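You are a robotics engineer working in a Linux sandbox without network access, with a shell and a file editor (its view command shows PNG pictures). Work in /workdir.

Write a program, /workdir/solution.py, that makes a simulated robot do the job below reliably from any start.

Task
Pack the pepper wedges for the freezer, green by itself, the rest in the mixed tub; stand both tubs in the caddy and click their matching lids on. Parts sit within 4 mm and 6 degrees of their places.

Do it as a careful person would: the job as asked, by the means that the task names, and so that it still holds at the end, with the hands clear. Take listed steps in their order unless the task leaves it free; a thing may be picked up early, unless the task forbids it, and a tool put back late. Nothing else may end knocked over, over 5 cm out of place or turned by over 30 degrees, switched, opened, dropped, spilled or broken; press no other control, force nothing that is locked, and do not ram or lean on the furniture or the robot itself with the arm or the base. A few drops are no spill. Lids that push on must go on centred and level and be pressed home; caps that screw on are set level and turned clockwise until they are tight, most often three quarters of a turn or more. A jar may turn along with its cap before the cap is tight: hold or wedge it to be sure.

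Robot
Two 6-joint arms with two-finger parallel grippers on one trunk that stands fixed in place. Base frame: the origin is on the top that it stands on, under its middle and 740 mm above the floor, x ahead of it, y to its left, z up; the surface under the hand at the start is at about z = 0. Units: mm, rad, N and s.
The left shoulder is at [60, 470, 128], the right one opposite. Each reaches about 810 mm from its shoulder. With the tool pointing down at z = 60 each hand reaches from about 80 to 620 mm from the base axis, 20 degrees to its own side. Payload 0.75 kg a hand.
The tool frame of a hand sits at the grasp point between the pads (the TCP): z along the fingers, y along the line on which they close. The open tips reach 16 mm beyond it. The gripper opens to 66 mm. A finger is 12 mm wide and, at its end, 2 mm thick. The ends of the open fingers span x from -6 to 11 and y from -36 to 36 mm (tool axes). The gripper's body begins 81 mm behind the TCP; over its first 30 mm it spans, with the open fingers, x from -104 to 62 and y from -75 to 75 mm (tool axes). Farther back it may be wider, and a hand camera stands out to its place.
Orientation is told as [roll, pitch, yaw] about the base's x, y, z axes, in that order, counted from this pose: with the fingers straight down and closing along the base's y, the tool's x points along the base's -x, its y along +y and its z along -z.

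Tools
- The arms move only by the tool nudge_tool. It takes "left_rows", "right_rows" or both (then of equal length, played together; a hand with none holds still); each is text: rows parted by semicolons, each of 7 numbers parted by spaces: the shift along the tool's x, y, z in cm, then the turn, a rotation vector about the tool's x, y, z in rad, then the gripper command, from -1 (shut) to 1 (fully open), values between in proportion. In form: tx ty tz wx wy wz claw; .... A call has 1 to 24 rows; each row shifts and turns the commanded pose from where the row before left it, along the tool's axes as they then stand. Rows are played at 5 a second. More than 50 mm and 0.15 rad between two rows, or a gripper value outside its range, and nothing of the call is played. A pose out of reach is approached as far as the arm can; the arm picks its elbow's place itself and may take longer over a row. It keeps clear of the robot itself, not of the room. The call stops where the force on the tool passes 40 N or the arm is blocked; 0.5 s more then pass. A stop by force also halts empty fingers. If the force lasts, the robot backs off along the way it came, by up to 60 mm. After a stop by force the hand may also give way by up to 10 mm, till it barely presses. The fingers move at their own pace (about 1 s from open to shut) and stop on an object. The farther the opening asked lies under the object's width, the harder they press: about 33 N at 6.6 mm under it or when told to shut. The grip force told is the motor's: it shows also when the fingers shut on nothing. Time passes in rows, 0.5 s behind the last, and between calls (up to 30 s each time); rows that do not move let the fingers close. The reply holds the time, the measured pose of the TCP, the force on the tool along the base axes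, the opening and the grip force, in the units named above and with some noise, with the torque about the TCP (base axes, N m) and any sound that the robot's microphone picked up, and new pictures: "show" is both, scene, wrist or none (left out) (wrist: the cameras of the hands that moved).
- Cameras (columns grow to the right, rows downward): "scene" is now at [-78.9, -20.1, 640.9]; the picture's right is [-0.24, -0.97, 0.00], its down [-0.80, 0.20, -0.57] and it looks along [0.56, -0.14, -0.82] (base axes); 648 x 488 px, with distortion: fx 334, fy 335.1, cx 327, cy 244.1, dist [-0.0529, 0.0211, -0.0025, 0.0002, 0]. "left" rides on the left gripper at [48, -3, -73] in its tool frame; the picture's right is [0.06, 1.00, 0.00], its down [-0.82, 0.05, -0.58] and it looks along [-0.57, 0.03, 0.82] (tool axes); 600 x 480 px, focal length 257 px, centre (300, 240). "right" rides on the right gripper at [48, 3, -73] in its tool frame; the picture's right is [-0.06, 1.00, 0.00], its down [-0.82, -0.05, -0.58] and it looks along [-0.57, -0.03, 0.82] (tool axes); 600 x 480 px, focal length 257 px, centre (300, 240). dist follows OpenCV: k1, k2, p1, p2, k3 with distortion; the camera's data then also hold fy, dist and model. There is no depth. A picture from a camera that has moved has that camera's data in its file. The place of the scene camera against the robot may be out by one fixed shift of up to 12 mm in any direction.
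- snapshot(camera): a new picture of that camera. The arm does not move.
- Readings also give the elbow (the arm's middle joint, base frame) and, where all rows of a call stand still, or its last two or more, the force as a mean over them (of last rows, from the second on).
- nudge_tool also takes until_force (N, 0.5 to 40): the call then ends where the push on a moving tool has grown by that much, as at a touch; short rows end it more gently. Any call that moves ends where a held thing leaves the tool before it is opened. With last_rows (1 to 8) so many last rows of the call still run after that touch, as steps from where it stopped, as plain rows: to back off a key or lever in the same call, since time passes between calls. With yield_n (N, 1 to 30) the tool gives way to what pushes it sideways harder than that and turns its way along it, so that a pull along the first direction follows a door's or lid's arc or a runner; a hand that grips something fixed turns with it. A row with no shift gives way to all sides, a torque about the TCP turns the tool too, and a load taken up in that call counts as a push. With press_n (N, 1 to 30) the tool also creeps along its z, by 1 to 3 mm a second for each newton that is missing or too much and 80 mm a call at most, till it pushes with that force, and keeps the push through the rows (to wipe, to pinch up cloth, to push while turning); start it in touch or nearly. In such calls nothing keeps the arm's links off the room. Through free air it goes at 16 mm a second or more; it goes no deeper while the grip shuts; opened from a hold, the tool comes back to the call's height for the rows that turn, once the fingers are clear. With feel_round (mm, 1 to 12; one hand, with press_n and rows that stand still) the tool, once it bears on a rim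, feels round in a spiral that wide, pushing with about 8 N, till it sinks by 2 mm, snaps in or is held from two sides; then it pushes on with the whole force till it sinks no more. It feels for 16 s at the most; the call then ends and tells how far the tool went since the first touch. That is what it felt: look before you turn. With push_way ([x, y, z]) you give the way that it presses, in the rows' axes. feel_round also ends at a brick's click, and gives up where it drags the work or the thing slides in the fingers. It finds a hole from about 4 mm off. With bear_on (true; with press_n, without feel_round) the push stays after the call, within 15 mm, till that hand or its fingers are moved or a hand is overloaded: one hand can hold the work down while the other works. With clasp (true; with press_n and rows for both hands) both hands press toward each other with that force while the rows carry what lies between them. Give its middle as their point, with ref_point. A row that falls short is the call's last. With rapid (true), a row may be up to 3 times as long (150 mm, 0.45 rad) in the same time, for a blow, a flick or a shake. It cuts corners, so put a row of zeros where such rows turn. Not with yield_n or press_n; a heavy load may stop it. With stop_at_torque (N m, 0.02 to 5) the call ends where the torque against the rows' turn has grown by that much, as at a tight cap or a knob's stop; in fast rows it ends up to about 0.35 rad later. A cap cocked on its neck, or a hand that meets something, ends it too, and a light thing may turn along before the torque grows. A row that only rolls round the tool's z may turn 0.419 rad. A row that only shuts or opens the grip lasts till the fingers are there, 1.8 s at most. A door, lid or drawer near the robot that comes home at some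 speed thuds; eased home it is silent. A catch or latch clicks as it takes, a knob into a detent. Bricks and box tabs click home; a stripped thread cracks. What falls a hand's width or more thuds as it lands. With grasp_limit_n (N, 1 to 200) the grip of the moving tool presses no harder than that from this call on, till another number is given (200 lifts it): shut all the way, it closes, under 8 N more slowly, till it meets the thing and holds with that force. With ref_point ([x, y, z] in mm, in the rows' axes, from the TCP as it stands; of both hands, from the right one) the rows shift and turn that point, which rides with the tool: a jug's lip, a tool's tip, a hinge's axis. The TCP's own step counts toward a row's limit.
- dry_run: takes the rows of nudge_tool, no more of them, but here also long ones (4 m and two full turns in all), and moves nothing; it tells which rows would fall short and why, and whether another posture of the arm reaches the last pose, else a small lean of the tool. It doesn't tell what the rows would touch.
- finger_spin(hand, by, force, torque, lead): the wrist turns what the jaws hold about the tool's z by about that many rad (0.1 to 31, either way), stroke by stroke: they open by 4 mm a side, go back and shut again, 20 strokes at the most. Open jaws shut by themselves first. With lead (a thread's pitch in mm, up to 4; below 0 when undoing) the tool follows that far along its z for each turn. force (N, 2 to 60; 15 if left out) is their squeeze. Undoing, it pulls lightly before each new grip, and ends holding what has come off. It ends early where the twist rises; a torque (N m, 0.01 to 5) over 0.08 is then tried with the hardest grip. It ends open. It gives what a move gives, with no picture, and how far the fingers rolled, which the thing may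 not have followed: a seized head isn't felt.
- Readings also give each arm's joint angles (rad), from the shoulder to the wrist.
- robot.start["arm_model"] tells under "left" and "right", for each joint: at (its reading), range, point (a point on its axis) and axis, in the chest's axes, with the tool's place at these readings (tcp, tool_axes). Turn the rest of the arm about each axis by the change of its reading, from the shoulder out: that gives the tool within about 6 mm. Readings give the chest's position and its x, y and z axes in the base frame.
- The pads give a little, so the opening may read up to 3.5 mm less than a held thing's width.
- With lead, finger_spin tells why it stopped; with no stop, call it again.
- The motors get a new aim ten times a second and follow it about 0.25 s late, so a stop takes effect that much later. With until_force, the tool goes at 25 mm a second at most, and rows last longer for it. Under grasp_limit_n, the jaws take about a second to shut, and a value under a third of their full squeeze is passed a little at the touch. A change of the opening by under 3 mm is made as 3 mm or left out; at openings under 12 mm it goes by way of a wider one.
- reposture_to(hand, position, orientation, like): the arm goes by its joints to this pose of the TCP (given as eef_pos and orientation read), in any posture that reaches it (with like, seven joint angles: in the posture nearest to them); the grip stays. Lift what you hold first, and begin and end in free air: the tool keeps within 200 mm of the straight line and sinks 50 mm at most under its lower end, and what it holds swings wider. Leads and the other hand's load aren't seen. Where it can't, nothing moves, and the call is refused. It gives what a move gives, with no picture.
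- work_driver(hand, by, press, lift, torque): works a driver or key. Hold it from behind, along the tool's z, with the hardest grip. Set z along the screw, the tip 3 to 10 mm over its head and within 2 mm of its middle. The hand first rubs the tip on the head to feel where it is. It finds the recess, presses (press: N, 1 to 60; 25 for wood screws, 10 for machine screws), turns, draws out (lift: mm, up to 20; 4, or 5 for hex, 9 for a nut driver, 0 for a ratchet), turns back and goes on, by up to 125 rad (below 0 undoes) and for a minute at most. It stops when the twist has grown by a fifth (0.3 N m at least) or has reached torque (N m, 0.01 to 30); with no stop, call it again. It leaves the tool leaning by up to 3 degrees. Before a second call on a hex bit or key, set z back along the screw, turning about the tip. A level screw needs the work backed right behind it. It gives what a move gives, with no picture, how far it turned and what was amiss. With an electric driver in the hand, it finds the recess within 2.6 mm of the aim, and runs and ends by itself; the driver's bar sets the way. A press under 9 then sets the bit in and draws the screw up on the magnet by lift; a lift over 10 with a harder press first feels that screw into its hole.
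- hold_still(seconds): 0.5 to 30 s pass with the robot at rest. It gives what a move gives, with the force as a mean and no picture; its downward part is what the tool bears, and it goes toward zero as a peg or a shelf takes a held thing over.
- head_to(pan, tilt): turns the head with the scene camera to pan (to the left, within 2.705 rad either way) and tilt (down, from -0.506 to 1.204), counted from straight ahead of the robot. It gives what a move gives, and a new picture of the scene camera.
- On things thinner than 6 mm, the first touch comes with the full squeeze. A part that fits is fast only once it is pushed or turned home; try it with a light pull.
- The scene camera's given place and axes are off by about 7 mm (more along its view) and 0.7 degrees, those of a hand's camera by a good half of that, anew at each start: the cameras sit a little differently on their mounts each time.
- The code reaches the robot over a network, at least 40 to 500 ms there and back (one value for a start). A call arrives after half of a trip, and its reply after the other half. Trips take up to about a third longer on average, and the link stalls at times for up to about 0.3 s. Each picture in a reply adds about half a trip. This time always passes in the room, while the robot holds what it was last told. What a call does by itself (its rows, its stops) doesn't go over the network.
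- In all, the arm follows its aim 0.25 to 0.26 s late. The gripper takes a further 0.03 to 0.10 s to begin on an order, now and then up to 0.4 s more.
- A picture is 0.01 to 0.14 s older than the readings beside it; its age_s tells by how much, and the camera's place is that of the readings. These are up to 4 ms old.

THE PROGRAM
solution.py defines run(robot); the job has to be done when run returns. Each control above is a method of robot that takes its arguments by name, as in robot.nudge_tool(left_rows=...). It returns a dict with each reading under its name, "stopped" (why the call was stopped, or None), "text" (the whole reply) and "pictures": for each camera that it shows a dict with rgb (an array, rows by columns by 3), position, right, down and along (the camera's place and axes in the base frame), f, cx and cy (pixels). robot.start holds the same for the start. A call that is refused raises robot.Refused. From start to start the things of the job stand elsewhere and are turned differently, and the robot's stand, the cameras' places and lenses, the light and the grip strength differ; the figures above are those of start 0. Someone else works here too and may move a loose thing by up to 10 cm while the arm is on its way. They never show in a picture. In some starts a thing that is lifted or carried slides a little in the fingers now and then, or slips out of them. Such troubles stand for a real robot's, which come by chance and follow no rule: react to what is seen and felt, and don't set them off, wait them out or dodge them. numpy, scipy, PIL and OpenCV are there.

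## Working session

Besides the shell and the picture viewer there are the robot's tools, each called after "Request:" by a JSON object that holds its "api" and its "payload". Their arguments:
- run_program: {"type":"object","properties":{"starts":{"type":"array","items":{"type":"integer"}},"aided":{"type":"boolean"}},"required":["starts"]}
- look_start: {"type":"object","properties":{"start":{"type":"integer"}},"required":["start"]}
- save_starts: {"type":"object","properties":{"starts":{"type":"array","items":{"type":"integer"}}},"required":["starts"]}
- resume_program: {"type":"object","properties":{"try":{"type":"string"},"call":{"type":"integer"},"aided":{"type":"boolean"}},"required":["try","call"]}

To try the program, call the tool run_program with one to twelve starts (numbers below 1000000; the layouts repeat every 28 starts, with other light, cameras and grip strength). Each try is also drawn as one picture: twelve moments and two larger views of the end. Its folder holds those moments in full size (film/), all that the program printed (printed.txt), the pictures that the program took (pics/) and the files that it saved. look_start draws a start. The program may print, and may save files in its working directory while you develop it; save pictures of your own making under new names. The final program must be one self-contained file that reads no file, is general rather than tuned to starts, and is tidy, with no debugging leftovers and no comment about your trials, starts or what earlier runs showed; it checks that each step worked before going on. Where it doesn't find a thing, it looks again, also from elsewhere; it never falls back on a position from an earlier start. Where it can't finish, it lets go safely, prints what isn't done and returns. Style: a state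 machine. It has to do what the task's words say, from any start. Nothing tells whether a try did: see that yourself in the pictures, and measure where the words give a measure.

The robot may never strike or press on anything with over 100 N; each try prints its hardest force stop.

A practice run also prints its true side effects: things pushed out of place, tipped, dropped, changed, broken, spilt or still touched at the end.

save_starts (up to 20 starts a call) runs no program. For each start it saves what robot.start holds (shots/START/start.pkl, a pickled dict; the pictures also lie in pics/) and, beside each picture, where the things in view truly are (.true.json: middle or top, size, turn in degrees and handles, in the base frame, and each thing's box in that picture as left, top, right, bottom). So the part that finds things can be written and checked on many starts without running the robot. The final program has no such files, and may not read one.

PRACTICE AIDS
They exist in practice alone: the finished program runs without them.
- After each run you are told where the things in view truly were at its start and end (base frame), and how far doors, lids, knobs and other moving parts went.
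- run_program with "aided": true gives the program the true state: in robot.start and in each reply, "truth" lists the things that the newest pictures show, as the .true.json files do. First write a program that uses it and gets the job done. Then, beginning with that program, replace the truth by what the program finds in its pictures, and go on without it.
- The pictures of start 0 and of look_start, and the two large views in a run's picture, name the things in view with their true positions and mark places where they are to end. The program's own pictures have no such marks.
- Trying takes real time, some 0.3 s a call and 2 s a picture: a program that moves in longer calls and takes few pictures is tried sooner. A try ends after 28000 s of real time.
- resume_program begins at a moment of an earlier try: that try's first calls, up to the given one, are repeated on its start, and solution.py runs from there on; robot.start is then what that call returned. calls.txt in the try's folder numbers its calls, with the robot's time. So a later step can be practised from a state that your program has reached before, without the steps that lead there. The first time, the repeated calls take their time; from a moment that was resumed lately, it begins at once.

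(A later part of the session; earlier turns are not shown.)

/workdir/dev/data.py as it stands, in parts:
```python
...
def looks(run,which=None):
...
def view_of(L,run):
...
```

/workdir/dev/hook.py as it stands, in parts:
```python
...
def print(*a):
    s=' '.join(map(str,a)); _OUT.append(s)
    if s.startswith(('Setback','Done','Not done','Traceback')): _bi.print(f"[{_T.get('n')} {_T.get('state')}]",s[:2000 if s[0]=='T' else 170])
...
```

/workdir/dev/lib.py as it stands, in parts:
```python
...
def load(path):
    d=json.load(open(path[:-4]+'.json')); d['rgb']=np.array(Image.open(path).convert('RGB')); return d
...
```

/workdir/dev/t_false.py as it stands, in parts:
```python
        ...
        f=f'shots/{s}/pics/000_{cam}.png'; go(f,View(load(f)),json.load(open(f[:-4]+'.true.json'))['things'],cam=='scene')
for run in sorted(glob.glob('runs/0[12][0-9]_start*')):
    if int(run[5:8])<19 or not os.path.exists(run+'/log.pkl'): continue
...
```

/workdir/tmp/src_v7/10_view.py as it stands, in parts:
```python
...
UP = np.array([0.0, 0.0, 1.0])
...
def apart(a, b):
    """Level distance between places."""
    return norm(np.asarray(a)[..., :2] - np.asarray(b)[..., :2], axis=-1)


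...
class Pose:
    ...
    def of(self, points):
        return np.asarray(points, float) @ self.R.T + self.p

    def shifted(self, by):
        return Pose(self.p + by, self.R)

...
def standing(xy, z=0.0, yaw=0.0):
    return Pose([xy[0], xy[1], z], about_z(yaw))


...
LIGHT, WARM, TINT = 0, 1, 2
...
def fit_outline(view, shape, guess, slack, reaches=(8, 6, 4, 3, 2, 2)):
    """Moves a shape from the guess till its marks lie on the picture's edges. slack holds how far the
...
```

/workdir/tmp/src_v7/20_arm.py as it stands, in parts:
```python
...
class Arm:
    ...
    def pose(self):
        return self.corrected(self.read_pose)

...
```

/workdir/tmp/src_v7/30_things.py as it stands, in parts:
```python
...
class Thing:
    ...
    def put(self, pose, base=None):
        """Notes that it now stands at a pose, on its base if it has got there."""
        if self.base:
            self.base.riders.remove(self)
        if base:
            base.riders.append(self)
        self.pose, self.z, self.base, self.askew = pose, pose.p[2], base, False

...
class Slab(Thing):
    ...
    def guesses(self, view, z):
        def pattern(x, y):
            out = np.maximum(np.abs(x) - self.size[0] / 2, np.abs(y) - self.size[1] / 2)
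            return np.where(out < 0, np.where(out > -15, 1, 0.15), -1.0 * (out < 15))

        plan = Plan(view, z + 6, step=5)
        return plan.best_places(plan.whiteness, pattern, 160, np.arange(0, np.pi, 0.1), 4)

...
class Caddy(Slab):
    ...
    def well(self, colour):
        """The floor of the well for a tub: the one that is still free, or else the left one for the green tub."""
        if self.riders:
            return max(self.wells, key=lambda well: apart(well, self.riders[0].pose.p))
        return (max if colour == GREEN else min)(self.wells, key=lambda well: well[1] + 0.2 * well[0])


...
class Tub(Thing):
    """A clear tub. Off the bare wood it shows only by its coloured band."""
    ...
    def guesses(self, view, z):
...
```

```bash
cd /workdir; sed -n 1,330p src/70_job.py
```

```text
# ----------------------------------------------------------------------------- the job

WEDGES_EACH = 3         # by the leaflet
HEAD_PANS, HEAD_TILT = (-0.2, -0.65, 0.3), 0.95
SOFT_GRIP, FIRM_GRIP = 6, 200
WEDGE_LEEWAY = 10.5     # a fingertip may come down on the board's edge
MOST_STEPS, MOST_SEARCHES, MOST_TRIES = 200, 3, 7


def camera_error(view, places, pixels):
    """The shift and turn of a camera under which known places fall on their pixels."""
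    given = view.camera

    def error(change):
        return Pose(12 * change[:3], turn(0.014 * change[3:]))

    def misses(change):
        view.camera = given * error(change)
        return np.r_[(view.project(places) - pixels).ravel() / 2, change / 1.5]

    change = least_squares(misses, np.zeros(6), loss="soft_l1").x
    view.camera = given
    return error(change)


class Load:
    """What a hand holds: the thing, its pose in the hand's axes, and the width at which it was gripped."""

    def __init__(self, thing, held, width):
        self.thing, self.held, self.width = thing, held, width
        self.is_wedge, self.setbacks = isinstance(thing, Wedge), 0

    @property
    def points(self):
        return self.held.of(WEDGE_SKIN if self.is_wedge else self.thing.hull)


class Job:
    """The state machine. Each state is a method that does one step, checks it and gives the next state."""

    def __init__(self, robot):
        self.link = Link(robot)
        self.left, self.right = Arm(self.link, "left"), Arm(self.link, "right")
        self.table = Table([self.left.shoulder, self.right.shoulder])
        self.arm, self.load, self.wedge, self.colour = self.right, None, None, GREEN
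        self.packed = {colour: 0 for colour in COLOURS}
        self.tries = []         # where the taking of a wedge has been tried in vain, and along which line
        self.handovers = []     # where the left hand has laid wedges down for the right one
        self.scene_error, self.landmarks = None, {}
        self.lid_hand, self.lid_pitch = None, 0.0
        self.surveyed, self.searches = False, 0

    def run(self):
        """Steps through the states. When the steps run out it withdraws, if it can with an empty hand."""
        state = self.survey
        for steps_left in range(MOST_STEPS, 0, -1):
            if steps_left <= (2 if self.load else 8):
                state = self.withdraw
            try:
                state = state()
            except (Setback, self.link.robot.Refused, np.linalg.LinAlgError, cv2.error) as trouble:
                print(f"Setback: {trouble}")
                state = self.recover
            if not state:
                break
        self.report()

    # ------------------------------------------------------------------------- moving and looking

    @property
    def points(self):
        """Points round the working hand and its load."""
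        opening = max(self.arm.opening, (self.arm.claw + 1) * FULL_OPENING / 2)
        return np.vstack([hand_points(opening)] + ([self.load.points] if self.load else []))

    @property
    def carried(self):
        return [self.load.thing] if self.load else []

    def travel(self, goal):
        hazards = self.table.hazards(self.load.thing) if self.load and self.load.is_wedge else ()
        self.arm.follow(self.table.route(self.arm, goal, self.points, self.carried, hazards), 30 if self.load else 45)

    def park(self):
        home = Pose([280, np.sign(self.arm.shoulder[1]) * 490, 260], hand_axes(0))
        if self.arm.miss(home) > 30:
            self.travel(home)

    def use(self, arm):
        """Makes an arm the working one, the other being out of its way."""
        self.arm = self.left if arm is self.right else self.right
        self.park()
        self.arm = arm

    def look(self):
        view = self.arm.look()
        self.table.hide_leaflets(view)
        if self.load and self.load.is_wedge:
            view.hide(view.tool.of(self.load.points), 14)
        return view

    def look_from_above(self, place, height, aside=0.0):
        self.travel(viewpoint(self.arm, self.table, place, height, self.points, self.carried, aside))
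        return self.look()

    def sight(self, view, thing):
        """Notes a thing's pose from a hand's picture. Tells whether it shows, and close enough to be exact."""
        fit = thing.find(view)
        if not fit:
            return False
        if apart(fit.pose.p, view.tool.p) > 85:
            thing.note(view, fit)
            return False
        if thing.askew:
            floor = float(self.table.floor(fit.pose.p))
            thing.move_to(fit.pose)
            if fit.pose.lean < 0.07 and abs(fit.pose.p[2] - floor) < 6:
                thing.put(standing(fit.pose.of(thing.middle * UP), floor, fit.pose.yaw))
        else:
            thing.move_to((fit.pose if thing.z else self.arm.level(view, fit)).upright(thing.middle))
        return True

    def inspect(self, thing, height):
        """Goes above a thing, following it if it has been moved, and gives the picture that shows it."""
        higher = 0
        for _ in range(4):
            place = thing.pose.p
            view = self.look_from_above(place, height + higher + 45 * thing.askew, higher / 30)
            if self.sight(view, thing):
                return view
            higher = 0 if apart(place, thing.pose.p) > 10 else higher + 40
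        raise self.miss_of(thing)

    def miss_of(self, thing):
        if thing.base:
            thing.lose(thing.pose)
        return Setback(f"the {thing.name} is not where it was")

    def approach(self, update, plan, standoff, leeway=0.0):
        """Takes the open hand to the grasp that plan() gives, once it still holds after
        update(view) has had a picture from just before it. Gives that grasp."""
        for looks in range(5):
            grasp = plan()
            if looks and self.arm.miss(grasp * Pose([0, 0, -standoff])) < 12:
                self.arm.follow([grasp * Pose([0, 0, -standoff / 2])], 20)
                self.arm.settle(grasp * Pose([0, 0, -standoff / 2]), 2.8)
                self.arm.land(grasp, leeway)
                return grasp
            self.travel(grasp * Pose([0, 0, -standoff]))
            update(self.look())
        raise Setback("the grasp keeps shifting")

    def take(self, thing, grasp, least, most):
        """Lifts a thing clear, if the fingers have shut on it at a likely width."""
        self.surveyed = False
        if not least < self.arm.opening < most:
            raise Setback(f"the fingers have shut at {self.arm.opening:.0f} mm")
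        hand = Pose(vec(grasp.p[:2], self.arm.pose.p[2]), grasp.R)
        self.load = Load(thing, hand.inv() * thing.pose, self.arm.opening)
        self.arm.rise(30, 12)
        self.check_load()

    def check_load(self):
        if self.arm.opening < self.load.width / 3:
            raise Setback("the load has slipped out")

    def refit_load(self, view):
        """Measures how the load lies in the fingers. It can slide and turn only in the plane of the pads."""
        load, view = self.load, copy.copy(view)
        view.camera = self.arm.mount
        guesses = [load.held.shifted(slid * UP) for slid in (-4, 0, 5, 10)]
        fit = best_fit(view, load.thing.shape, guesses, 0.2, (4, 1.5, 6, 0.03, 0.1, 0.01))
        if fit:
            load.held = fit.pose

    def let_go(self, spare, rise):
        """Opens a little, lest the fingertips drag what they touch, and wider as the hand draws back."""
        opening = self.arm.opening
        self.arm.grip(opening + 8)
        self.load = None
        self.arm.spread(opening + spare)
        self.arm.follow([self.arm.pose * Pose([0, 0, -rise])], 15)

    # ------------------------------------------------------------------------- states: finding things

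    def survey(self):
        """Finds everything with the head's camera, both hands out of the way."""
        table = self.table
        self.use(self.right)
        self.park()
        missing, wedges = [thing for thing in table.things if not thing.base], None
        for pan in HEAD_PANS:
            picture = self.link.call("head_to", pan=pan, tilt=HEAD_TILT)["pictures"]["scene"]
            if self.landmarks and not self.scene_error:
                self.scene_error = self.register(View(picture))
            view = View(picture)
            view.camera = view.camera * (self.scene_error or Pose([0, 0, 0]))
            found = find_leaflets(view)
            table.leaflets = found + [old for old in table.leaflets if all(apart(old.p, new.p) > 300 for new in found)]
            table.hide_leaflets(view)
            for thing in list(missing):
                fit = thing.find(view)
                if fit:
                    thing.note(view, fit)
                    missing.remove(thing)
            for lid in table.lids.values():
                if lid.base and table.caddy not in missing and not lid.fills_place(view):
                    lid.lose(lid.pose)
            if wedges is None:
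                wedges = [wedge for wedge in table.loose_wedges(view) if table.lies_on_top(view, wedge)]
            if table.leaflets and not missing:
                break
        table.wedges, self.surveyed = wedges, True
        for thing in missing:
            thing.askew = thing in table.vessels and bool(thing.pose)
        if any(not thing.pose for thing in table.things[1:]):
            return self.search if self.searches < MOST_SEARCHES else self.withdraw
        return self.choose if self.scene_error else self.measure

    def register(self, view):
        """How the head's camera is out, going by the places that the hands have measured."""
        self.table.hide_leaflets(view)
        fits = [(place, thing.find(view)) for thing, place in self.landmarks.items()]
        pairs = [(place, view.project(fit.pose.p)) for place, fit in fits if fit and apart(place, fit.pose.p) < 45]
        return camera_error(view, *map(np.array, zip(*pairs))) if pairs else Pose([0, 0, 0])

    def measure(self):
        """Looks at the large things from close by, which also shows how the arms' readings are out."""
        for thing in (self.table.board, self.table.caddy, *self.table.tubs.values()):
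            if thing.pose and thing not in self.landmarks:
                self.use(self.left if thing is self.table.board else self.right)
                self.inspect(thing, 135)
                self.landmarks[thing] = thing.pose.p
        return self.survey

    def search(self):
        """Looks for what is missing from all over the table, with the hands' cameras."""
        table, self.searches = self.table, self.searches + 1
        for arm, places in ((self.left, ((200, 280), (380, 200), (200, 60))),
                            (self.right, ((200, -80), (380, -100), (250, -300), (460, -450)))):
            self.use(arm)
            arm.spread(FULL_OPENING)
            for place in places:
                view = self.look_from_above(vec(place, 0), 160 + 30 * self.searches, 0.8 * (self.searches - 1))
                for thing in table.things:
                    fit = not thing.pose and thing.find(view)
                    if fit:
                        thing.note(view, fit)
                table.wedges += [wedge for wedge in table.loose_wedges(view) if wedge.whole and apart(wedge.p, view.tool.p) < 220
                                 and table.lies_on_top(view, wedge) and all(apart(wedge.p, other.p) > 35 for other in table.wedges)]
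        return self.choose if self.scene_error else self.survey

    def failed_at(self, place):
        return [line for there, line in self.tries if apart(there, place) < 25]

    def needs_relay(self, place):
        """Whether a wedge at a place is one for the left hand to bring nearer to the right one."""
        return (lean_needed(self.right, place) > max(0.07, lean_needed(self.left, place) + 0.03)
                and all(apart(place, spot) > 25 for spot in self.handovers))

    def choose(self):
        """Picks the next step: the wedges first, then the tubs, then the lids."""
        table = self.table
        wedges = [wedge for wedge in table.wedges if not table.lids[wedge.colour].base and len(self.failed_at(wedge.p)) < MOST_TRIES]
        if wedges:
            far = [wedge for wedge in wedges if self.needs_relay(wedge.p)]
            direct = [wedge for wedge in wedges if wedge not in far]
            relay = far and (not direct or self.arm is self.left and self.relay_spot(3.5) is not None)
            self.wedge = max(far if relay else direct,
                             key=lambda wedge: table.room(wedge.p * [1, 1, 0], [wedge]) - 40 * len(self.failed_at(wedge.p)))
            self.use(self.left if relay else self.right)
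            return self.pick_wedge
        if not self.surveyed:
            return self.survey
        if min(self.packed.values()) < WEDGES_EACH and self.searches < 2 and not table.caddy.riders:
            return self.search
        self.use(self.right)
        for self.colour in COLOURS:
            if not table.tubs[self.colour].base:
                return self.pick_tub
        for self.colour in COLOURS:
            if not table.lids[self.colour].base:
                return self.sight_lid
        return self.withdraw

    # ------------------------------------------------------------------------- states: wedges

    def pick_wedge(self):
        arm, table = self.arm, self.table
        failed, line = self.failed_at(self.wedge.p), np.zeros(3)
        self.tries.append((self.wedge.p, line))

        def plan():
            grasp, opening = wedge_grasp(arm, table, self.wedge, failed)
            line[:] = grasp.R[:, 1]
            arm.spread(opening)
            return grasp

        arm.spread(46)
        self.wedge.evidence = []
        self.recognise(self.look_from_above(self.wedge.p, 105, 0.8 * len(failed)))
        grasp = self.approach(self.recognise, plan, 42, WEDGE_LEEWAY)
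        table.wedges.remove(self.wedge)
        arm.press(2, 1.2)       # the floor is felt more surely than seen
        width = np.ptp(self.wedge.pose.of(WEDGE_SKIN) @ arm.pose.R[:, 1])
        for _ in range(2):
            if arm.grip(0, SOFT_GRIP) < width + 4:
                break
            arm.rise(2)     # the tips may drag on the floor
        self.take(self.wedge, grasp, 3.5, 39)
        self.tries.pop()
        return self.drop_wedge if arm is self.right else self.relay_wedge

    def recognise(self, view):
        """Finds the wanted wedge, those round it and the slab that it lies on or near in a hand's picture."""
        table, wanted = self.table, self.wedge
        slab = table.caddy if table.caddy.holds(wanted.p, 25) else table.board
        fit = slab.find(view)
        if fit and fit.shown > 0.3 and fit.errors[:3].max() < 2:
            slab.move_to(standing(self.arm.level(view, fit).p, 0, fit.pose.yaw))
        seen = [wedge for wedge in table.loose_wedges(view) if wedge.whole and apart(wedge.p, wanted.p) < 130]
        table.wedges.remove(wanted)
        for wedge in seen:
            floor = table.floor(wedge.p + 9 * circle(8)[0]).mean()
            wedge.fit(floor)
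            if apart(wedge.p, wanted.p) < 8:
                wedge.fit(floor, wanted.evidence)
        seen = [wedge for wedge in seen if wedge.misfit < 2.5]
```

```bash
cd /workdir; sed -n 331,600p src/70_job.py
```

```text
        table.wedges = [old for old in table.wedges if all(apart(old.p, new.p) > 22 for new in seen)] + seen
        self.wedge = min(seen, key=lambda wedge: apart(wedge.p, wanted.p) + 10 * (wedge.colour != wanted.colour), default=None)
        if not self.wedge or apart(self.wedge.p, wanted.p) > 35:
            raise Setback("a wedge is not where it was")

    def relay_spot(self, most_cost):
        """A free place that both arms reach, on the board if there is one, or None if each is too awkward."""
        spots = self.table.free_spots(34, self.carried)
        costs = sum(np.maximum(apart(spots, arm.shoulder) - 540, 0) / scale for arm, scale in ((self.right, 10), (self.left, 15)))
        costs = costs + np.maximum(205 - spots[:, 0], 0) / 12 + (spots[:, 2] == 0) + apart(spots, vec(250, 0)) / 100
        return spots[np.argmin(costs)] if len(spots) and costs.min() < most_cost else None

    def lay_wedge(self, pose):
        """Lays the wedge on the floor under a pose of the hand."""
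        goal = over_floor(self.table, pose, np.vstack([self.load.points, tip_points(self.load.width) + 3 * UP]), 1.5)
        self.travel(goal.shifted(25 * UP))
        self.arm.land(goal, WEDGE_LEEWAY)
        self.check_load()
        self.load.thing.p = goal.of(self.load.held.p)
        self.table.wedges.append(self.load.thing)
        self.let_go(14, 35)

    def relay_wedge(self):
        """Lays the wedge down where the right hand can take it, turned to suit that hand."""
        spot = self.relay_spot(12)
        if spot is None:
            raise Setback("there is no free place to hand a wedge over")
        self.handovers.append(spot)
        poses = [self.arm.within_reach(Pose(spot + 20 * UP, hand_axes(self.right.outward(spot) + yaw))) for yaw in (0, np.pi)]
        self.lay_wedge(min(poses, key=self.arm.strain))
        return self.choose

    def drop_wedge(self):
        arm, colour = self.arm, self.load.thing.colour
        tub = self.table.tubs[colour]
        before = tub.contents(self.inspect(tub, 125))
        goal = release_in_tub(arm, self.table, tub, before, self.load.width + 8)
        arm.settle(goal * Pose([0, 0, -38]), 3.5)
        arm.follow([goal], 14)
        self.check_load()
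        self.let_go(8, 125 - goal.p[2])
        view = self.look()
        self.sight(view, tub)
        if sum((apart(before, place) > 3.5).all() for place in tub.contents(view)) < 14:
            raise Setback(f"the wedge does not show in the {tub.name}")
        self.packed[colour] += 1
        return self.choose

    # ------------------------------------------------------------------------- states: tubs

    def in_well(self, tub):
        return not tub.askew and apart(self.table.caddy.wells, tub.pose.p).min() < 9 and abs(tub.pose.p[2] - WELL_FLOOR) < 7

    def pick_tub(self):
        arm, table, tub = self.arm, self.table, self.table.tubs[self.colour]

        def update(view):
            if not self.sight(view, tub):
                raise self.miss_of(tub)

        def plan():
            return easiest(arm, [(cost + 2.0 * (apart(inside, hand.of([PAD, 0, TIP])) < 18).any(), hand)
                                 for cost, hand in turned_options(arm, table, tub, tub.pose, hold)])

        arm.spread(40)
        self.inspect(table.caddy, 135)
        inside = tub.contents(self.inspect(tub, 125))
        if self.in_well(tub):
            tub.put(standing(tub.pose.p, WELL_FLOOR), table.caddy)
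            return self.choose
        ends = tub.pose, standing(table.caddy.well(self.colour), WELL_FLOOR)
        holds = [(8 * pitch ** 2, tub_hold(flip, pitch)) for flip in (-1, 1) for pitch in PITCHES]
        hold = cheapest([(cost + sum(cheapest(turned_options(arm, table, tub, end, hold))[0] for end in ends), hold)
                         for cost, hold in holds])[1]
        arm.spread(28)
        grasp = self.approach(update, plan, 45)
        arm.grip(0, FIRM_GRIP)
        self.take(tub, grasp, 0.7, 6)
        return self.set_tub

    def carry_to(self, place):
        """The pose of the hand in which its load stands at a place."""
        load = self.load
        return easiest(self.arm, turned_options(self.arm, self.table, load.thing,
                                                standing(place, place[2], (self.arm.pose * load.held).yaw), load.held.inv()))

    def set_tub(self):
        arm, caddy, tub = self.arm, self.table.caddy, self.load.thing
        for looks in range(5):
            goal = self.carry_to(caddy.well(tub.colour))
            if looks and arm.miss(goal.shifted(34 * UP)) < 10:
                break
            self.travel(goal.shifted(34 * UP))
            view = self.look()
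            self.refit_load(view)
            fit = caddy.refit(view, 0.17, (8, 8, 2, 0.012, 0.012, 0.05))
            if not fit:
                raise self.miss_of(caddy)
            caddy.move_to(fit.pose.upright(RING_HEIGHT / 2))
        arm.settle(goal.shifted(25 * UP), 1.8, 12)
        arm.follow([goal.shifted(4 * UP)], 8)
        arm.press(3, 1.4)
        self.check_load()
        if arm.pose.p[2] - goal.p[2] > 8:
            raise Setback(f"the {tub.name} does not sink into its well")
        tub.put(standing(caddy.well(tub.colour), WELL_FLOOR), caddy)
        self.let_go(18, 40)
        arm.spread(40)
        self.inspect(tub, 125)
        if not self.in_well(tub):
            raise self.miss_of(tub)
        return self.choose

    # ------------------------------------------------------------------------- states: lids

    def on_tub(self, lid, pose):
        return norm(pose.p - self.table.tubs[lid.colour].pose.of(LID_SEAT * UP)) < 14

    def sight_lid(self):
        """Finds the lid's handle, and a pitch of the hand that suits both taking it and pressing it on.
        A lid that lies askew or in an awkward place is moved first."""
        arm, table, lid = self.arm, self.table, self.table.lids[self.colour]
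        arm.spread(40)
        was_askew = lid.askew
        lid.align(self.inspect(lid, 95))
        if lid.clicked and self.on_tub(lid, lid.pose):
            lid.put(lid.pose.upright(lid.middle), table.tubs[lid.colour])
        if was_askew and not lid.askew:
            return self.choose
        taking = [(8 * pitch ** 2 + cheapest(lid_grasps(arm, table, lid, pitch))[0], pitch) for pitch in PITCHES]
        cost, self.lid_pitch = cheapest([(cost + cheapest(lid_seats(arm, table, table.tubs[self.colour], pitch))[0], pitch)
                                         for cost, pitch in taking])
        if lid.askew or not lid.moved and (cost > cheapest(taking)[0] + 9 or cheapest(taking)[0] > 9):
            self.lid_pitch, self.lid_hand, lid.moved = cheapest(taking)[1], None, True
            return self.pick_lid
        return self.sight_tub

    def sight_tub(self):
        """Measures the tub from the pose in which the hand will come back with the lid."""
        arm, tub = self.arm, self.table.tubs[self.colour]
        arm.spread(50)
        for looks in range(5):
            hover = easiest(arm, lid_seats(arm, self.table, tub, self.lid_pitch)).shifted(28 * UP)
            if looks and arm.miss(hover) < 10:
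                self.lid_hand = arm.pose
                return self.pick_lid
            self.travel(hover)
            if not self.sight(self.look(), tub):
                self.inspect(tub, 150)
        raise self.miss_of(tub)

    def pick_lid(self):
        arm, lid = self.arm, self.table.lids[self.colour]
        planned_at = lid.pose.p

        def update(view):
            if not self.sight(view, lid) or apart(lid.pose.p, planned_at) > 30:
                raise self.miss_of(lid)
            lid.align(view)

        def plan():
            return arm.within_reach(easiest(arm, lid_grasps(arm, self.table, lid, self.lid_pitch)), 0)

        arm.spread(34)
        grasp = self.approach(update, plan, 44)
        arm.grip(0, FIRM_GRIP)
        self.take(lid, grasp, 8, 16)
        return self.press_lid if self.lid_hand else self.put_down

    def press_lid(self):
        """Lowers the lid onto the tub and presses it home. If it rides on the rim, it is tried a little to each side."""
        arm, lid = self.arm, self.load.thing
        tub = self.table.tubs[lid.colour]
        self.travel(self.lid_hand)
        for shift in [0 * UP, *(2.5 * circle(6)[0][[0, 3, 1, 4, 2, 5]])]:
            self.refit_load(self.look())
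            seat = standing(tub.pose.p + shift, tub.pose.p[2] + LID_SEAT, (self.lid_hand * self.load.held).yaw)
            goal, self.link.clicked = seat * self.load.held.inv(), False
            arm.lower(goal.shifted(9 * UP))
            arm.follow([goal.shifted(2 * UP)], 5)
            self.check_load()
            for force, seconds, lowest, highest in ((5, 1, -4, 8), (15, 2, -4, 4), (28, 2, -4, 3)):
                if not self.link.clicked and lowest < arm.pose.p[2] - goal.p[2] < highest:
                    arm.press(force, seconds)
            sunk = goal.p[2] - arm.pose.p[2]
            arm.touch()
            if self.link.clicked:
                lid.put(seat, tub)
                lid.clicked = True
                self.let_go(14, 40)
                return self.check_lid
            arm.follow([goal.shifted(25 * UP)], 12)
            if sunk > 4:
                raise Setback(f"the {tub.name} is not under its lid")
        raise Setback(f"the {lid.name} does not click on")

    def check_lid(self):
        lid = self.table.lids[self.colour]
        self.arm.spread(40)
        self.arm.follow([self.lid_hand.shifted(30 * UP)])
        fit = lid.refit(self.look(), lid.least, (20, 20, 20, 0.03, 0.03, 0.1))
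        if not fit or not self.on_tub(lid, fit.pose):
            raise self.miss_of(lid)
        return self.choose

    # ------------------------------------------------------------------------- states: trouble, and the end

    def recover(self):
        """Puts down what the hand still holds, in a free place or else right where it is, and gets the hand clear."""
        arm, load, self.surveyed = self.arm, self.load, False
        if load and arm.grip(0) > load.width / 3:
            load.setbacks += 1
            if load.setbacks < 3:
                return self.put_down
            arm.touch(3, 5)
        if load and not load.is_wedge:
            load.thing.lose(arm.pose * load.held)
        if load or arm.pose.p[2] < 95:
            self.let_go(10, max(95 - arm.pose.p[2], 20))
        return self.survey

    def put_down(self):
        arm, table, load = self.arm, self.table, self.load
        spots = table.free_spots(34 if load.is_wedge else 70, self.carried)
        if not len(spots):
            raise Setback("there is no free place to put a thing down")
        reach = apart(spots, arm.shoulder)
        awkward = np.abs(reach - np.clip(reach, 230, 500)) + np.maximum(200 - spots[:, 0], 0) + 5 * spots[:, 2]
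        spot = spots[np.argmin(apart(spots, arm.pose.p) + 3 * awkward)]
        if load.is_wedge:
            self.lay_wedge(viewpoint(arm, table, spot, 20, self.points, self.carried))
        else:
            self.travel(self.carry_to(spot).shifted(35 * UP))
            self.refit_load(self.look())
            goal = self.carry_to(spot)
            arm.follow([goal.shifted(20 * UP), goal.shifted(4 * UP)], 10)
            arm.press(3, 1.4)
            load.thing.put(standing(spot, spot[2], (goal * load.held).yaw))
            self.let_go(14, 45)
        return self.survey

    def withdraw(self):
        """Lowers what is still held till it touches, lets go, and takes both hands away."""
        if self.load:
            self.arm.touch(3, 5)
            self.let_go(14, 45)
        self.use(self.right)
        self.park()

    def report(self):
        table = self.table
        undone = [f"{len(table.wedges)} wedges lie loose"] * bool(table.wedges)
        undone += [f"only {count} wedges were seen into the {colour} tub" for colour, count in self.packed.items() if count < WEDGES_EACH]
        undone += [f"the {tub.name} is not in the caddy" for tub in table.tubs.values() if not tub.base]
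        undone += [f"the {lid.name} is not on" for lid in table.lids.values() if not lid.base]
        print("Not done: " + "; ".join(undone) if undone else "Done: both tubs are packed, in the caddy and shut.")


def run(robot):
    Job(robot).run()
```

```bash
cd /workdir; cat dev/data.py dev/lib.py dev/hook.py dev/fault.py; ls runs; cat dev/t_refit.py
```

```text
"""looks(run) -> list of dicts for each picture the program took: file, side, call number, truth, opening, calibrated View."""
exec(open('/workdir/dev/lib.py').read())
class FakeLink:
    def __init__(s,start): s.now=start
def start_of(run):
    n=int(run.rstrip('/').split('start')[-1])
    st=pickle.load(open(f'/workdir/shots/{n%28}/start.pkl','rb')); return st
def looks(run,which=None):
    log=pickle.load(open(run+'/log.pkl','rb'))
    files=sorted(f for f in glob.glob(run+'/pics/*.png') if not os.path.basename(f).startswith('000'))
    ents=[e for e in log if e['name'] in('snapshot','head_to')]
    files=files[len(files)-len(ents):]
    out=[]; now=None; k=0
    for e in log:
        if 'left_eef_pos' in e['reply']: now=e['reply']
        if e['name'] in('snapshot','head_to'):
            f=files[k]; k+=1
            out.append(dict(file=f,no=int(os.path.basename(f).split('_')[0]),side=f.split('_')[-1][:-4],n=e['n'],truth=e['reply'].get('truth'),now=now,look=e.get('look'),state=e.get('state')))
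    return out
_M={}
def view_of(L,run):
    pic=load(L['file']); v=View(pic); side=L['side']
    if side=='scene':
        if L['look']: v.camera=Pose(*L['look']['camera'])
        return v
    w=L['now'][side+'_gripper_width']
    if L['look']:
        v.tool=Pose(*L['look']['tool']); v.camera=Pose(*L['look']['camera'])
    else:
        read=Pose(L['now'][side+'_eef_pos'],Rotation.from_euler('xyz',L['now'][side+'_orientation']).as_matrix()@DOWN)
        given=read.inv()*v.camera
        if (run,side) not in _M:
            p0=load(run+f'/pics/000_{side}.png'); v0=View(p0,given); rows=finger_marks(66)
            f=max((fit_outline(v0,lambda e:rows,Pose([x,y,0]),[4,4,4,.005,.005,.005],(12,8,5,3,2)) for x,y in((0,0),(-5,-4),(-5,4),(5,-4),(5,4))),key=lambda f:f.merit)
            _M[run,side]=f.pose.inv()*given
        v.tool=read; v.camera=read*_M[run,side]
    for s in (-1,1):
        a,b,o,i=finger_edges(w,s); v.hide(v.tool.of([a,b,a+60*o,b+60*i,b+90*i,a+60*o+[-80,0,0]]),4)
    return v
def true_pose(L,name,near=None):
    c=[t for t in (L['truth'] or []) if name in t['name']]
    if near is not None: c.sort(key=lambda t:apart(t['centre'],near))
    return c and c[0]
import glob, json, pickle, sys, os
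sys.path.insert(0,'/workdir/dev')
from PIL import Image
for _f in sorted(glob.glob('/workdir/src/[0-9]*.py')): exec(compile(open(_f).read(),_f,'exec'))
np.set_printoptions(linewidth=200,suppress=True,precision=2)
def load(path):
    d=json.load(open(path[:-4]+'.json')); d['rgb']=np.array(Image.open(path).convert('RGB')); return d
def draw(view,items,scale=2,crop=None,text=''):
    im=cv2.resize(np.clip(view.rgb,0,255).astype(np.uint8)[...,::-1],None,fx=scale,fy=scale,interpolation=cv2.INTER_CUBIC).copy()
    for pose,shape in items:
        rows=shape(pose.inv().of(view.camera.p)); e,a,w,s=find_edges(view,pose,rows,2)
        px=view.project(pose.of(rows[:,:3]))
        for p,q,ww,ss in zip(px,e,w,s):
            col=(255,0,0) if not ss else (0,255,0) if ww>0 and norm(p-q)<1 else (0,0,255)
            cv2.circle(im,tuple(np.round((p+.5)*scale-.5).astype(int)),1,col,-1)
    if crop is not None: im=im[int(crop[1]*scale):int(crop[3]*scale),int(crop[0]*scale):int(crop[2]*scale)].copy()
    cv2.putText(im,text,(3,12),0,.45,(0,255,255)); return im
def tile(ims,cols,out='tmp/a.png'):
    h=max(i.shape[0] for i in ims); w=max(i.shape[1] for i in ims); rows=-(-len(ims)//cols)
    W=np.zeros((h*rows,w*cols,3),np.uint8)
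    for k,i in enumerate(ims): W[k//cols*h:k//cols*h+i.shape[0],k%cols*w:k%cols*w+i.shape[1]]=i
    cv2.imwrite(out,W)
def bundle(obs,make,g0,slack,iters=6,reach=3):
    """obs: list of [view,pose]; make(g)->shape; fits shape numbers g with the poses."""
    from scipy.optimize import least_squares
    g=np.array(g0,float)
    for it in range(iters):
        E=[]
        for o in obs:
            o[1]=fit_outline(o[0],make(g),o[1],slack,(reach+2,reach,reach)).pose
            eye=o[1].inv().of(o[0].camera.p); rows=make(g)(eye); E.append((eye,)+find_edges(o[0],o[1],rows,reach if it<iters-2 else 2))
        def res(x):
            out=[]
            for k,(o,(eye,e,a,w,s)) in enumerate(zip(obs,E)):
                d=x[len(g)+6*k:len(g)+6*k+6]; P=Pose(o[1].p+d[:3],turn(d[3:]/100)@o[1].R)
                rows=make(x[:len(g)],g)(eye)
                out.append(((o[0].project(P.of(rows[:,:3]))-e)*a).sum(1)*np.sqrt(w)); out.append(d*.02)
            return np.concatenate(out+[(x[:len(g)]-g0)*.1])
        r=least_squares(res,np.r_[g,np.zeros(6*len(obs))],loss='cauchy',f_scale=.5,max_nfev=12)
        g=r.x[:len(g)].copy()
        for k,o in enumerate(obs):
            d=r.x[len(g)+6*k:len(g)+6*k+6]; o[1]=Pose(o[1].p+d[:3],turn(d[3:]/100)@o[1].R)
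        print(g,'rms',np.sqrt(np.mean(np.minimum(r.fun**2,1))).round(3))
    return g
def hand_view(e):
    """View of a collect.py log entry, with calibrated mount and finger mask."""
    v=View(e['reply']['pictures'][e['side']]); m=e['mount']; v.tool=v.camera*Pose(m[2],m[3]).inv(); v.camera=v.tool*Pose(m[0],m[1])
    for side in (-1,1):
        a,b,o,i=finger_edges(e['now'][e['side']+'_gripper_width'],side); v.hide(v.tool.of([a,b,a+60*o,b+60*i,b+90*i,a+60*o+[-80,0,0]]),4)
    return v
def bgr(v): return np.clip(v.rgb,0,255).astype(np.uint8)[...,::-1].copy()
_MOUNTS={}
def plain_view(f,opening):
    """View of a hand picture from a run without a log: mount calibrated, no tilt correction."""
    run=f.split('/pics/')[0]; side=f.split('_')[-1][:-4]
    if (run,side) not in _MOUNTS:
        st=pickle.load(open('/workdir/shots/0/start.pkl','rb'))
        read=Pose(st[side+'_eef_pos'],Rotation.from_euler('xyz',st[side+'_orientation']).as_matrix()@DOWN)
        given=read.inv()*View(st['pictures'][side]).camera
        v0=View(load(run+f'/pics/000_{side}.png'),given); rows=finger_marks(66)
        b=max((fit_outline(v0,lambda e:rows,Pose([x,y,0]),[4,4,4,.005,.005,.005],(12,8,5,3,2)) for x,y in((0,0),(-5,-4),(-5,4),(5,-4),(5,4))),key=lambda f:f.merit)
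        _MOUNTS[run,side]=given,b.pose.inv()*given,b.merit
    given,mount,_=_MOUNTS[run,side]; v=View(load(f)); v.tool=v.read=v.camera*given.inv(); v.camera=v.tool*mount; v.slack=(20,20,8,.04,.04,.1)
    for s in (-1,1):
        a,b,o,i=finger_edges(opening,s); v.hide(v.tool.of([a,b,a+60*o,b+60*i,b+90*i,a+60*o+[-80,0,0]]),4)
    return v


# ===== dev instrumentation (not part of the final program) =====
import pickle as _pk, time as _tm, traceback as _tb
np.set_printoptions(linewidth=200,suppress=True,precision=1)
_LOG=[]; _T={}; _VERB=True
def _P(*a):
    if _VERB: print(*a)
def _truth(name,near=None):
    c=[t for t in _T.get('now',[]) if name in t['name']]
    if near is not None: c.sort(key=lambda t:apart(t['centre'],near))
    return c[0] if c else None
def _wrap(cls,name,after=None,before=None):
    f=getattr(cls,name)
    def g(self,*a,**k):
        b=before and before(self,*a,**k)
        r=f(self,*a,**k)
        if after: after(self,r,b,*a,**k)
        return r
    g.__name__=name; setattr(cls,name,g)
def _call(self,r,b,name,**k):
    _T['n']=_T.get('n',0)+1
    if _T['n']>700 or _tm.time()-_T.setdefault('t0',_tm.time())>3000: raise RuntimeError('dev cap')
    if r.get('truth'): _T['now']=r['truth']
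    _LOG.append(dict(state=_T.get('state'),n=_T['n'],name=name,args=k,reply={a:v for a,v in r.items() if a!='pictures'}))
    if r.get('stopped') or r.get('heard'): _P('   !',_T['n'],name,r.get('stopped'),r.get('heard'))
_wrap(Link,'call',_call)
for _n in 'survey measure search pick_wedge relay_wedge drop_wedge pick_tub set_tub sight_lid sight_tub pick_lid press_lid check_lid recover put_down withdraw'.split():
    _wrap(Job,_n,before=lambda self,_n=_n:_T.update(state=_n) or print(f"[{_T.get('n',0)}] t={self.link.now['t']:.0f} {_n} {self.arm.side}",(self.wedge.colour,self.wedge.p) if _n=='pick_wedge' else ''))
def _follow(self,r,b,goals,*a,**k):
    _LOG[-1]['follow']=(self.side,goals[-1].p,goals[-1].R,self.pose.p,self.pose.R,b)
    _P(f'     {_T["n"]} to',goals[-1].p,len(goals),'miss',self.pose.p-goals[-1].p,'%.1f'%np.degrees(norm(turn_of(self.pose.R@goals[-1].R.T))),'lean %.0f tw %.1f'%(np.degrees(goals[-1].lean),self.twist(goals[-1])),'F',self.reading('force'))
_wrap(Arm,'follow',_follow,lambda self,*a,**k:self.pose.p)
_wrap(Arm,'grip',lambda self,r,b,*a,**k:_P('     grip',a,r))
_wrap(Arm,'press',lambda self,r,b,*a:_P('     press',a,r,'moved',self.pose.p-b,'F',self.reading('force')),lambda self,*a:self.pose.p)
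_wrap(Arm,'level',lambda self,r,b,view,fit,*a:_P('     level tilt',np.degrees(self.sightings[-1][3:6]),'rise %.1f'%self.sightings[-1][6],'trust %.0f'%(self.sightings[-1][2]/1000),'merit %.2f'%fit.merit))
def _sight(self,r,b,view,thing):
    t=_truth({'board':'board','caddy':'caddy'}.get(thing.name,'lid' if 'lid' in thing.name else thing.name.replace(' tub',' pepper tub')),thing.pose.p)
    _P('     sight',thing.name,r,thing.pose.p,t and thing.pose.p[:2]-t['centre'][:2],'merit %.2f'%(_T['fit'].merit if _T['fit'] else -1),'askew'*thing.askew)
_wrap(Job,'sight',_sight)
_wrap(Thing,'find',lambda self,r,b,view:_T.update(fit=r))
_wrap(Caddy,'refit',lambda self,r,b,view,*a:_P('     caddy refit',r and (r.pose.p-self.pose.p,'%.2f'%r.merit)))
_wrap(Arm,'look',lambda self,r,b:_LOG[-1].update(look=dict(tool=(r.tool.p,r.tool.R),camera=(r.camera.p,r.camera.R),mm=self.mount_merit)))
def _rec(self,r,b,view):
    w=self.wedge; t=_truth('wedge',w.p)
    _P('     wedge',w.p,'axis z %.1f crown z %.1f misfit %.1f'%(w.pose.R[2,1],w.pose.R[2,2],w.misfit),t and (w.p-t['centre'],t['foot_top_z']))
_wrap(Job,'recognise',_rec)
def _refit(self,r,b,view):
    d=b.inv()*self.load.held; _P('     load shift',d.p,np.degrees(turn_of(d.R)))
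_wrap(Job,'refit_load',_refit,lambda self,view:self.load.held)
def _survey(self,r,b):
    _P('     wedges',[(w.colour[0],*np.round(w.p[:2]).astype(int).tolist(),_truth('wedge',w.p) and int(apart(w.p,_truth('wedge',w.p)['centre']))) for w in self.table.wedges],'leaflets',[L.p[:2] for L in self.table.leaflets])
_wrap(Job,'survey',_survey)
import builtins as _bi
_OUT=[]
def print(*a):
    s=' '.join(map(str,a)); _OUT.append(s)
    if s.startswith(('Setback','Done','Not done','Traceback')): _bi.print(f"[{_T.get('n')} {_T.get('state')}]",s[:2000 if s[0]=='T' else 170])
def run(robot):
    t0=_tm.process_time(); job=Job(robot)
    try: job.run()
    except Exception: print(_tb.format_exc())
    _bi.print('calls',_T['n'],'t',job.link.now['t'],'cpu %.0f'%(_tm.process_time()-t0),'MB',__import__('resource').getrusage(0).ru_maxrss//1024)
    open('trace.txt','w').write('\n'.join(_OUT))
    _pk.dump(_LOG,open('log.pkl','wb'))


# ===== dev fault injection =====
_travel=Job.travel
def _faulty(self,goal):
    if 'rng' not in _T:
        _T['rng']=np.random.default_rng(int(abs(self.link.robot.start['left_eef_pos'][0])*1000)+_SEED)
        r=_T['rng']; _T['faults']={'drop_wedge':[int(r.integers(0,6))],'set_tub':[int(r.integers(0,2))],'press_lid':[int(r.integers(0,2))]}; _T['seen']={}
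    st=_T.get('state'); 
    if self.load and st in _T['faults'] and _T.get('lastload') is not self.load:
        _T['lastload']=self.load; k=_T['seen'][st]=_T['seen'].get(st,-1)+1
        if k in _T['faults'][st]:
            arm=self.arm; hazards=self.table.hazards(self.load.thing) if self.load.is_wedge else ()
            route=self.table.route(arm,goal,self.points,self.carried,hazards)
            path=[p for a,b in zip([arm.pose]+route,route) for p in arm.line(a,b,25)]
            share=_T['rng'].choice(_SHARES); path=path[:max(1,int(share*len(path)))]
            arm.follow(path[::3]+path[-1:],30)
            arm.grip(arm.opening+14); arm.grip(0)
            raise Setback(f'INJECTED slip of {getattr(self.load.thing,"name","wedge")} at {np.round(arm.pose.p)} share {share}')
    _travel(self,goal)
Job.travel=_faulty
_SEED=0; _SHARES=[.35,.55,.7,.8,.9,1.0]
003_start3
004_start0
005_start0
006_start0
007_start0
008_start0
009_start19
010_start19
010_start26
011_start26
012_start26
013_start0
014_start0
015_start0
016_start0
016_start13
016_start17
016_start2
016_start20
016_start4
018_start1
018_start15
018_start2
018_start26
018_start4
019_start1
019_start2
019_start3
019_start5
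019_start7
020_start10
020_start11
020_start6
020_start8
020_start9
021_start11
021_start12
021_start16
021_start19
021_start25
022_start12
022_start14
022_start18
022_start19
022_start21
025_start1018
025_start1041
025_start22
025_start23
025_start24
026_start2000
026_start2001
026_start2002
026_start2003
026_start2004
027_start2005
027_start2006
027_start2007
027_start2008
027_start2009
028_start1009
028_start1011
028_start1023
028_start1024
028_start27
exec(open('/workdir/dev/data.py').read())
import time
rng=np.random.default_rng(0); good=[]; bad=[]; far=[]
for run in sorted(glob.glob('runs/02[0-9]_start*')):
    if not os.path.exists(run+'/log.pkl'): continue
    A=looks(run)
    for k,L in enumerate(A):
        if L['state']!='set_tub' or L['now']['right_gripper_width']>8: continue
        j=k
        while A[j-1]['state'] in('pick_tub','set_tub'): j-=1
        t=true_pose(A[j],'caddy')
        if not t: continue
        v0=view_of(A[j],run); v0.slack=(20,20,4,.02,.02,.1); c=Caddy(); c.pose=standing(t['centre'],0,np.radians(t['yaw']))
        f0=c.find(v0)
        if not f0: print('no prior',L['file']); continue
        P=f0.pose.upright(0); c.pose=P
        rider=[u for u in A[j]['truth'] if 'pepper tub' in u['name'] and apart(u['centre'],c.wells).min()<15]
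        def setp(Q):
            c.pose=Q; c.riders=[]
            if rider: tub=Tub(GREEN); tub.put(standing(c.wells[np.argmin(apart(rider[0]['centre'],P.of([[-57,0,0],[57,0,0]])))],4),c)
        v=view_of(L,run); setp(P); t0=time.time()
        f=c.refit(v,0.0,(8,8,2,.012,.012,.05)); dt=time.time()-t0
        setp(f.pose.upright(0).shifted(15*heading(rng.uniform(0,7))));  g=c.refit(v,0.0,(8,8,2,.012,.012,.05))
        setp(P.shifted(rng.uniform(40,100)*heading(rng.uniform(0,7)))); h=c.refit(v,0.0,(8,8,2,.012,.012,.05))
        print(L['file'],len(rider),'%.2f'%f.merit,f.pose.p-P.p,'| 15 off %.2f %.1f'%(g.merit,apart(g.pose.p,f.pose.p)),'| far %.2f'%(h.merit if h else 0),'%.1fs'%dt)
```

```bash
cd /workdir; cat > dev/t_well.py <<'EOF'
exec(open('/workdir/dev/data.py').read())
import time
# merits of true and false fits of tubs standing in wells, for several band contrasts
CONTR=[0.08,0.06,0.05,0.04]
def shape_for(tub,c):
    def shape(eye):
        rows=Tub.shape(tub,eye).copy(); m=rows[:,9]==TINT; rows[m,10]*=c/0.08; return rows
    return shape
res=[]
for run in sorted(glob.glob('runs/0[12][0-9]_start*')):
    if not os.path.exists(run+'/log.pkl') or int(run[5:8])<19: continue
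    A=looks(run); last={}
    for L in A:
        for t in (L['truth'] or []): last[t['name']]=t
        if L['side']!='right' or not L['truth'] or L['now']['right_gripper_width']<20: continue
        cad=[t for n,t in last.items() if 'caddy' in n]
        if not cad: continue
        wells=standing(cad[0]['centre'],0,np.radians(cad[0]['yaw'])).of([[-57,0,4],[57,0,4]])
        v=view_of(L,run); v.slack=(20,20,4,.02,.02,.1)
        w=wells[np.argmin(apart(wells,v.tool.p))]
        if apart(w,v.tool.p)>70: continue
        lids=[t for t in L['truth'] if 'lid' in t['name'] and apart(t['centre'],w)<60]
        if lids: continue
        for col in COLOURS:
            tt=[t for n,t in last.items() if col+' pepper tub' in n and 'lid' not in n]
            if not tt: continue
            there=apart(tt[0]['centre'],w)<8
            if not there and apart(tt[0]['centre'],w)<60: continue
            tub=Tub(col); tub.put(standing(w,4)); ms=[]
            for c in CONTR:
                g=[tub.pose]+[x.shifted(4*UP) for x in tub.guesses(v,4)]
                if not there: g=[x for x in g if apart(x.p,tt[0]['centre'])>30]
                fits=[fit_outline(v,shape_for(tub,c),x,v.slack,(14,10,8,6,4,3,2,2)) for x in g]
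                good=[f.merit for f in fits if apart(f.pose.p,tt[0]['centre'])<16]
                bad=[f.merit for f in fits if apart(f.pose.p,tt[0]['centre'])>=16]
                ms.append((max(good,default=0),max(bad,default=0)))
            res.append((L['file'],L['state'],col,there,ms))
pickle.dump(res,open('tmp/well.pkl','wb'))
for col in COLOURS:
    for k,c in enumerate(CONTR):
        good=np.array([r[4][k][0] for r in res if r[2]==col and r[3]]); bad=np.array([r[4][k][1] for r in res if r[2]==col])
        print(col,c,len(good),'true',np.percentile(good,[0,2,5,10,25,50]),len(bad),'false',np.percentile(bad,[50,90,95,98,99,100]))
EOF
python3 - <<'EOF'
import pickle
log=pickle.load(open('/workdir/runs/028_start1009/log.pkl','rb'))
for e in log:
    if e['reply'].get('truth'):
        print([t['name'] for t in e['reply']['truth']]); break
EOF
time python3 dev/t_well.py
```

```text
['freezer caddy', 'green pepper tub', 'mixed pepper tub', 'green pepper wedge', 'green pepper wedge', 'green pepper wedge', 'red pepper wedge', 'orange pepper wedge', 'yellow pepper wedge', 'tub lid', 'tub lid', 'leaflet', 'pepper roaster', 'rice ball', 'rice ball', 'oblong plate']
green 0.08 132 true [0.08 0.1  0.14 0.24 0.31 0.41] 303 false [0.19 0.28 0.31 0.33 0.33 0.37]
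green 0.06 132 true [0.12 0.16 0.21 0.34 0.43 0.54] 303 false [0.21 0.31 0.32 0.33 0.36 0.39]
green 0.05 132 true [0.14 0.21 0.27 0.41 0.48 0.62] 303 false [0.22 0.32 0.34 0.38 0.43 0.49]
green 0.04 132 true [0.19 0.28 0.33 0.47 0.56 0.68] 303 false [0.25 0.33 0.39 0.48 0.52 0.58]
mixed 0.08 77 true [0.35 0.51 0.55 0.59 0.7  0.77] 303 false [0.21 0.3  0.38 0.55 0.57 0.88]
mixed 0.06 77 true [0.5  0.55 0.65 0.71 0.8  0.86] 303 false [0.24 0.35 0.44 0.6  0.63 0.94]
mixed 0.05 77 true [0.5  0.57 0.7  0.77 0.84 0.89] 303 false [0.26 0.37 0.44 0.6  0.66 0.95]
mixed 0.04 77 true [0.51 0.61 0.76 0.82 0.87 0.91] 303 false [0.28 0.4  0.47 0.6  0.62 0.94]
real	4m1.211s
user	3m54.675s
sys	0m3.791s
```

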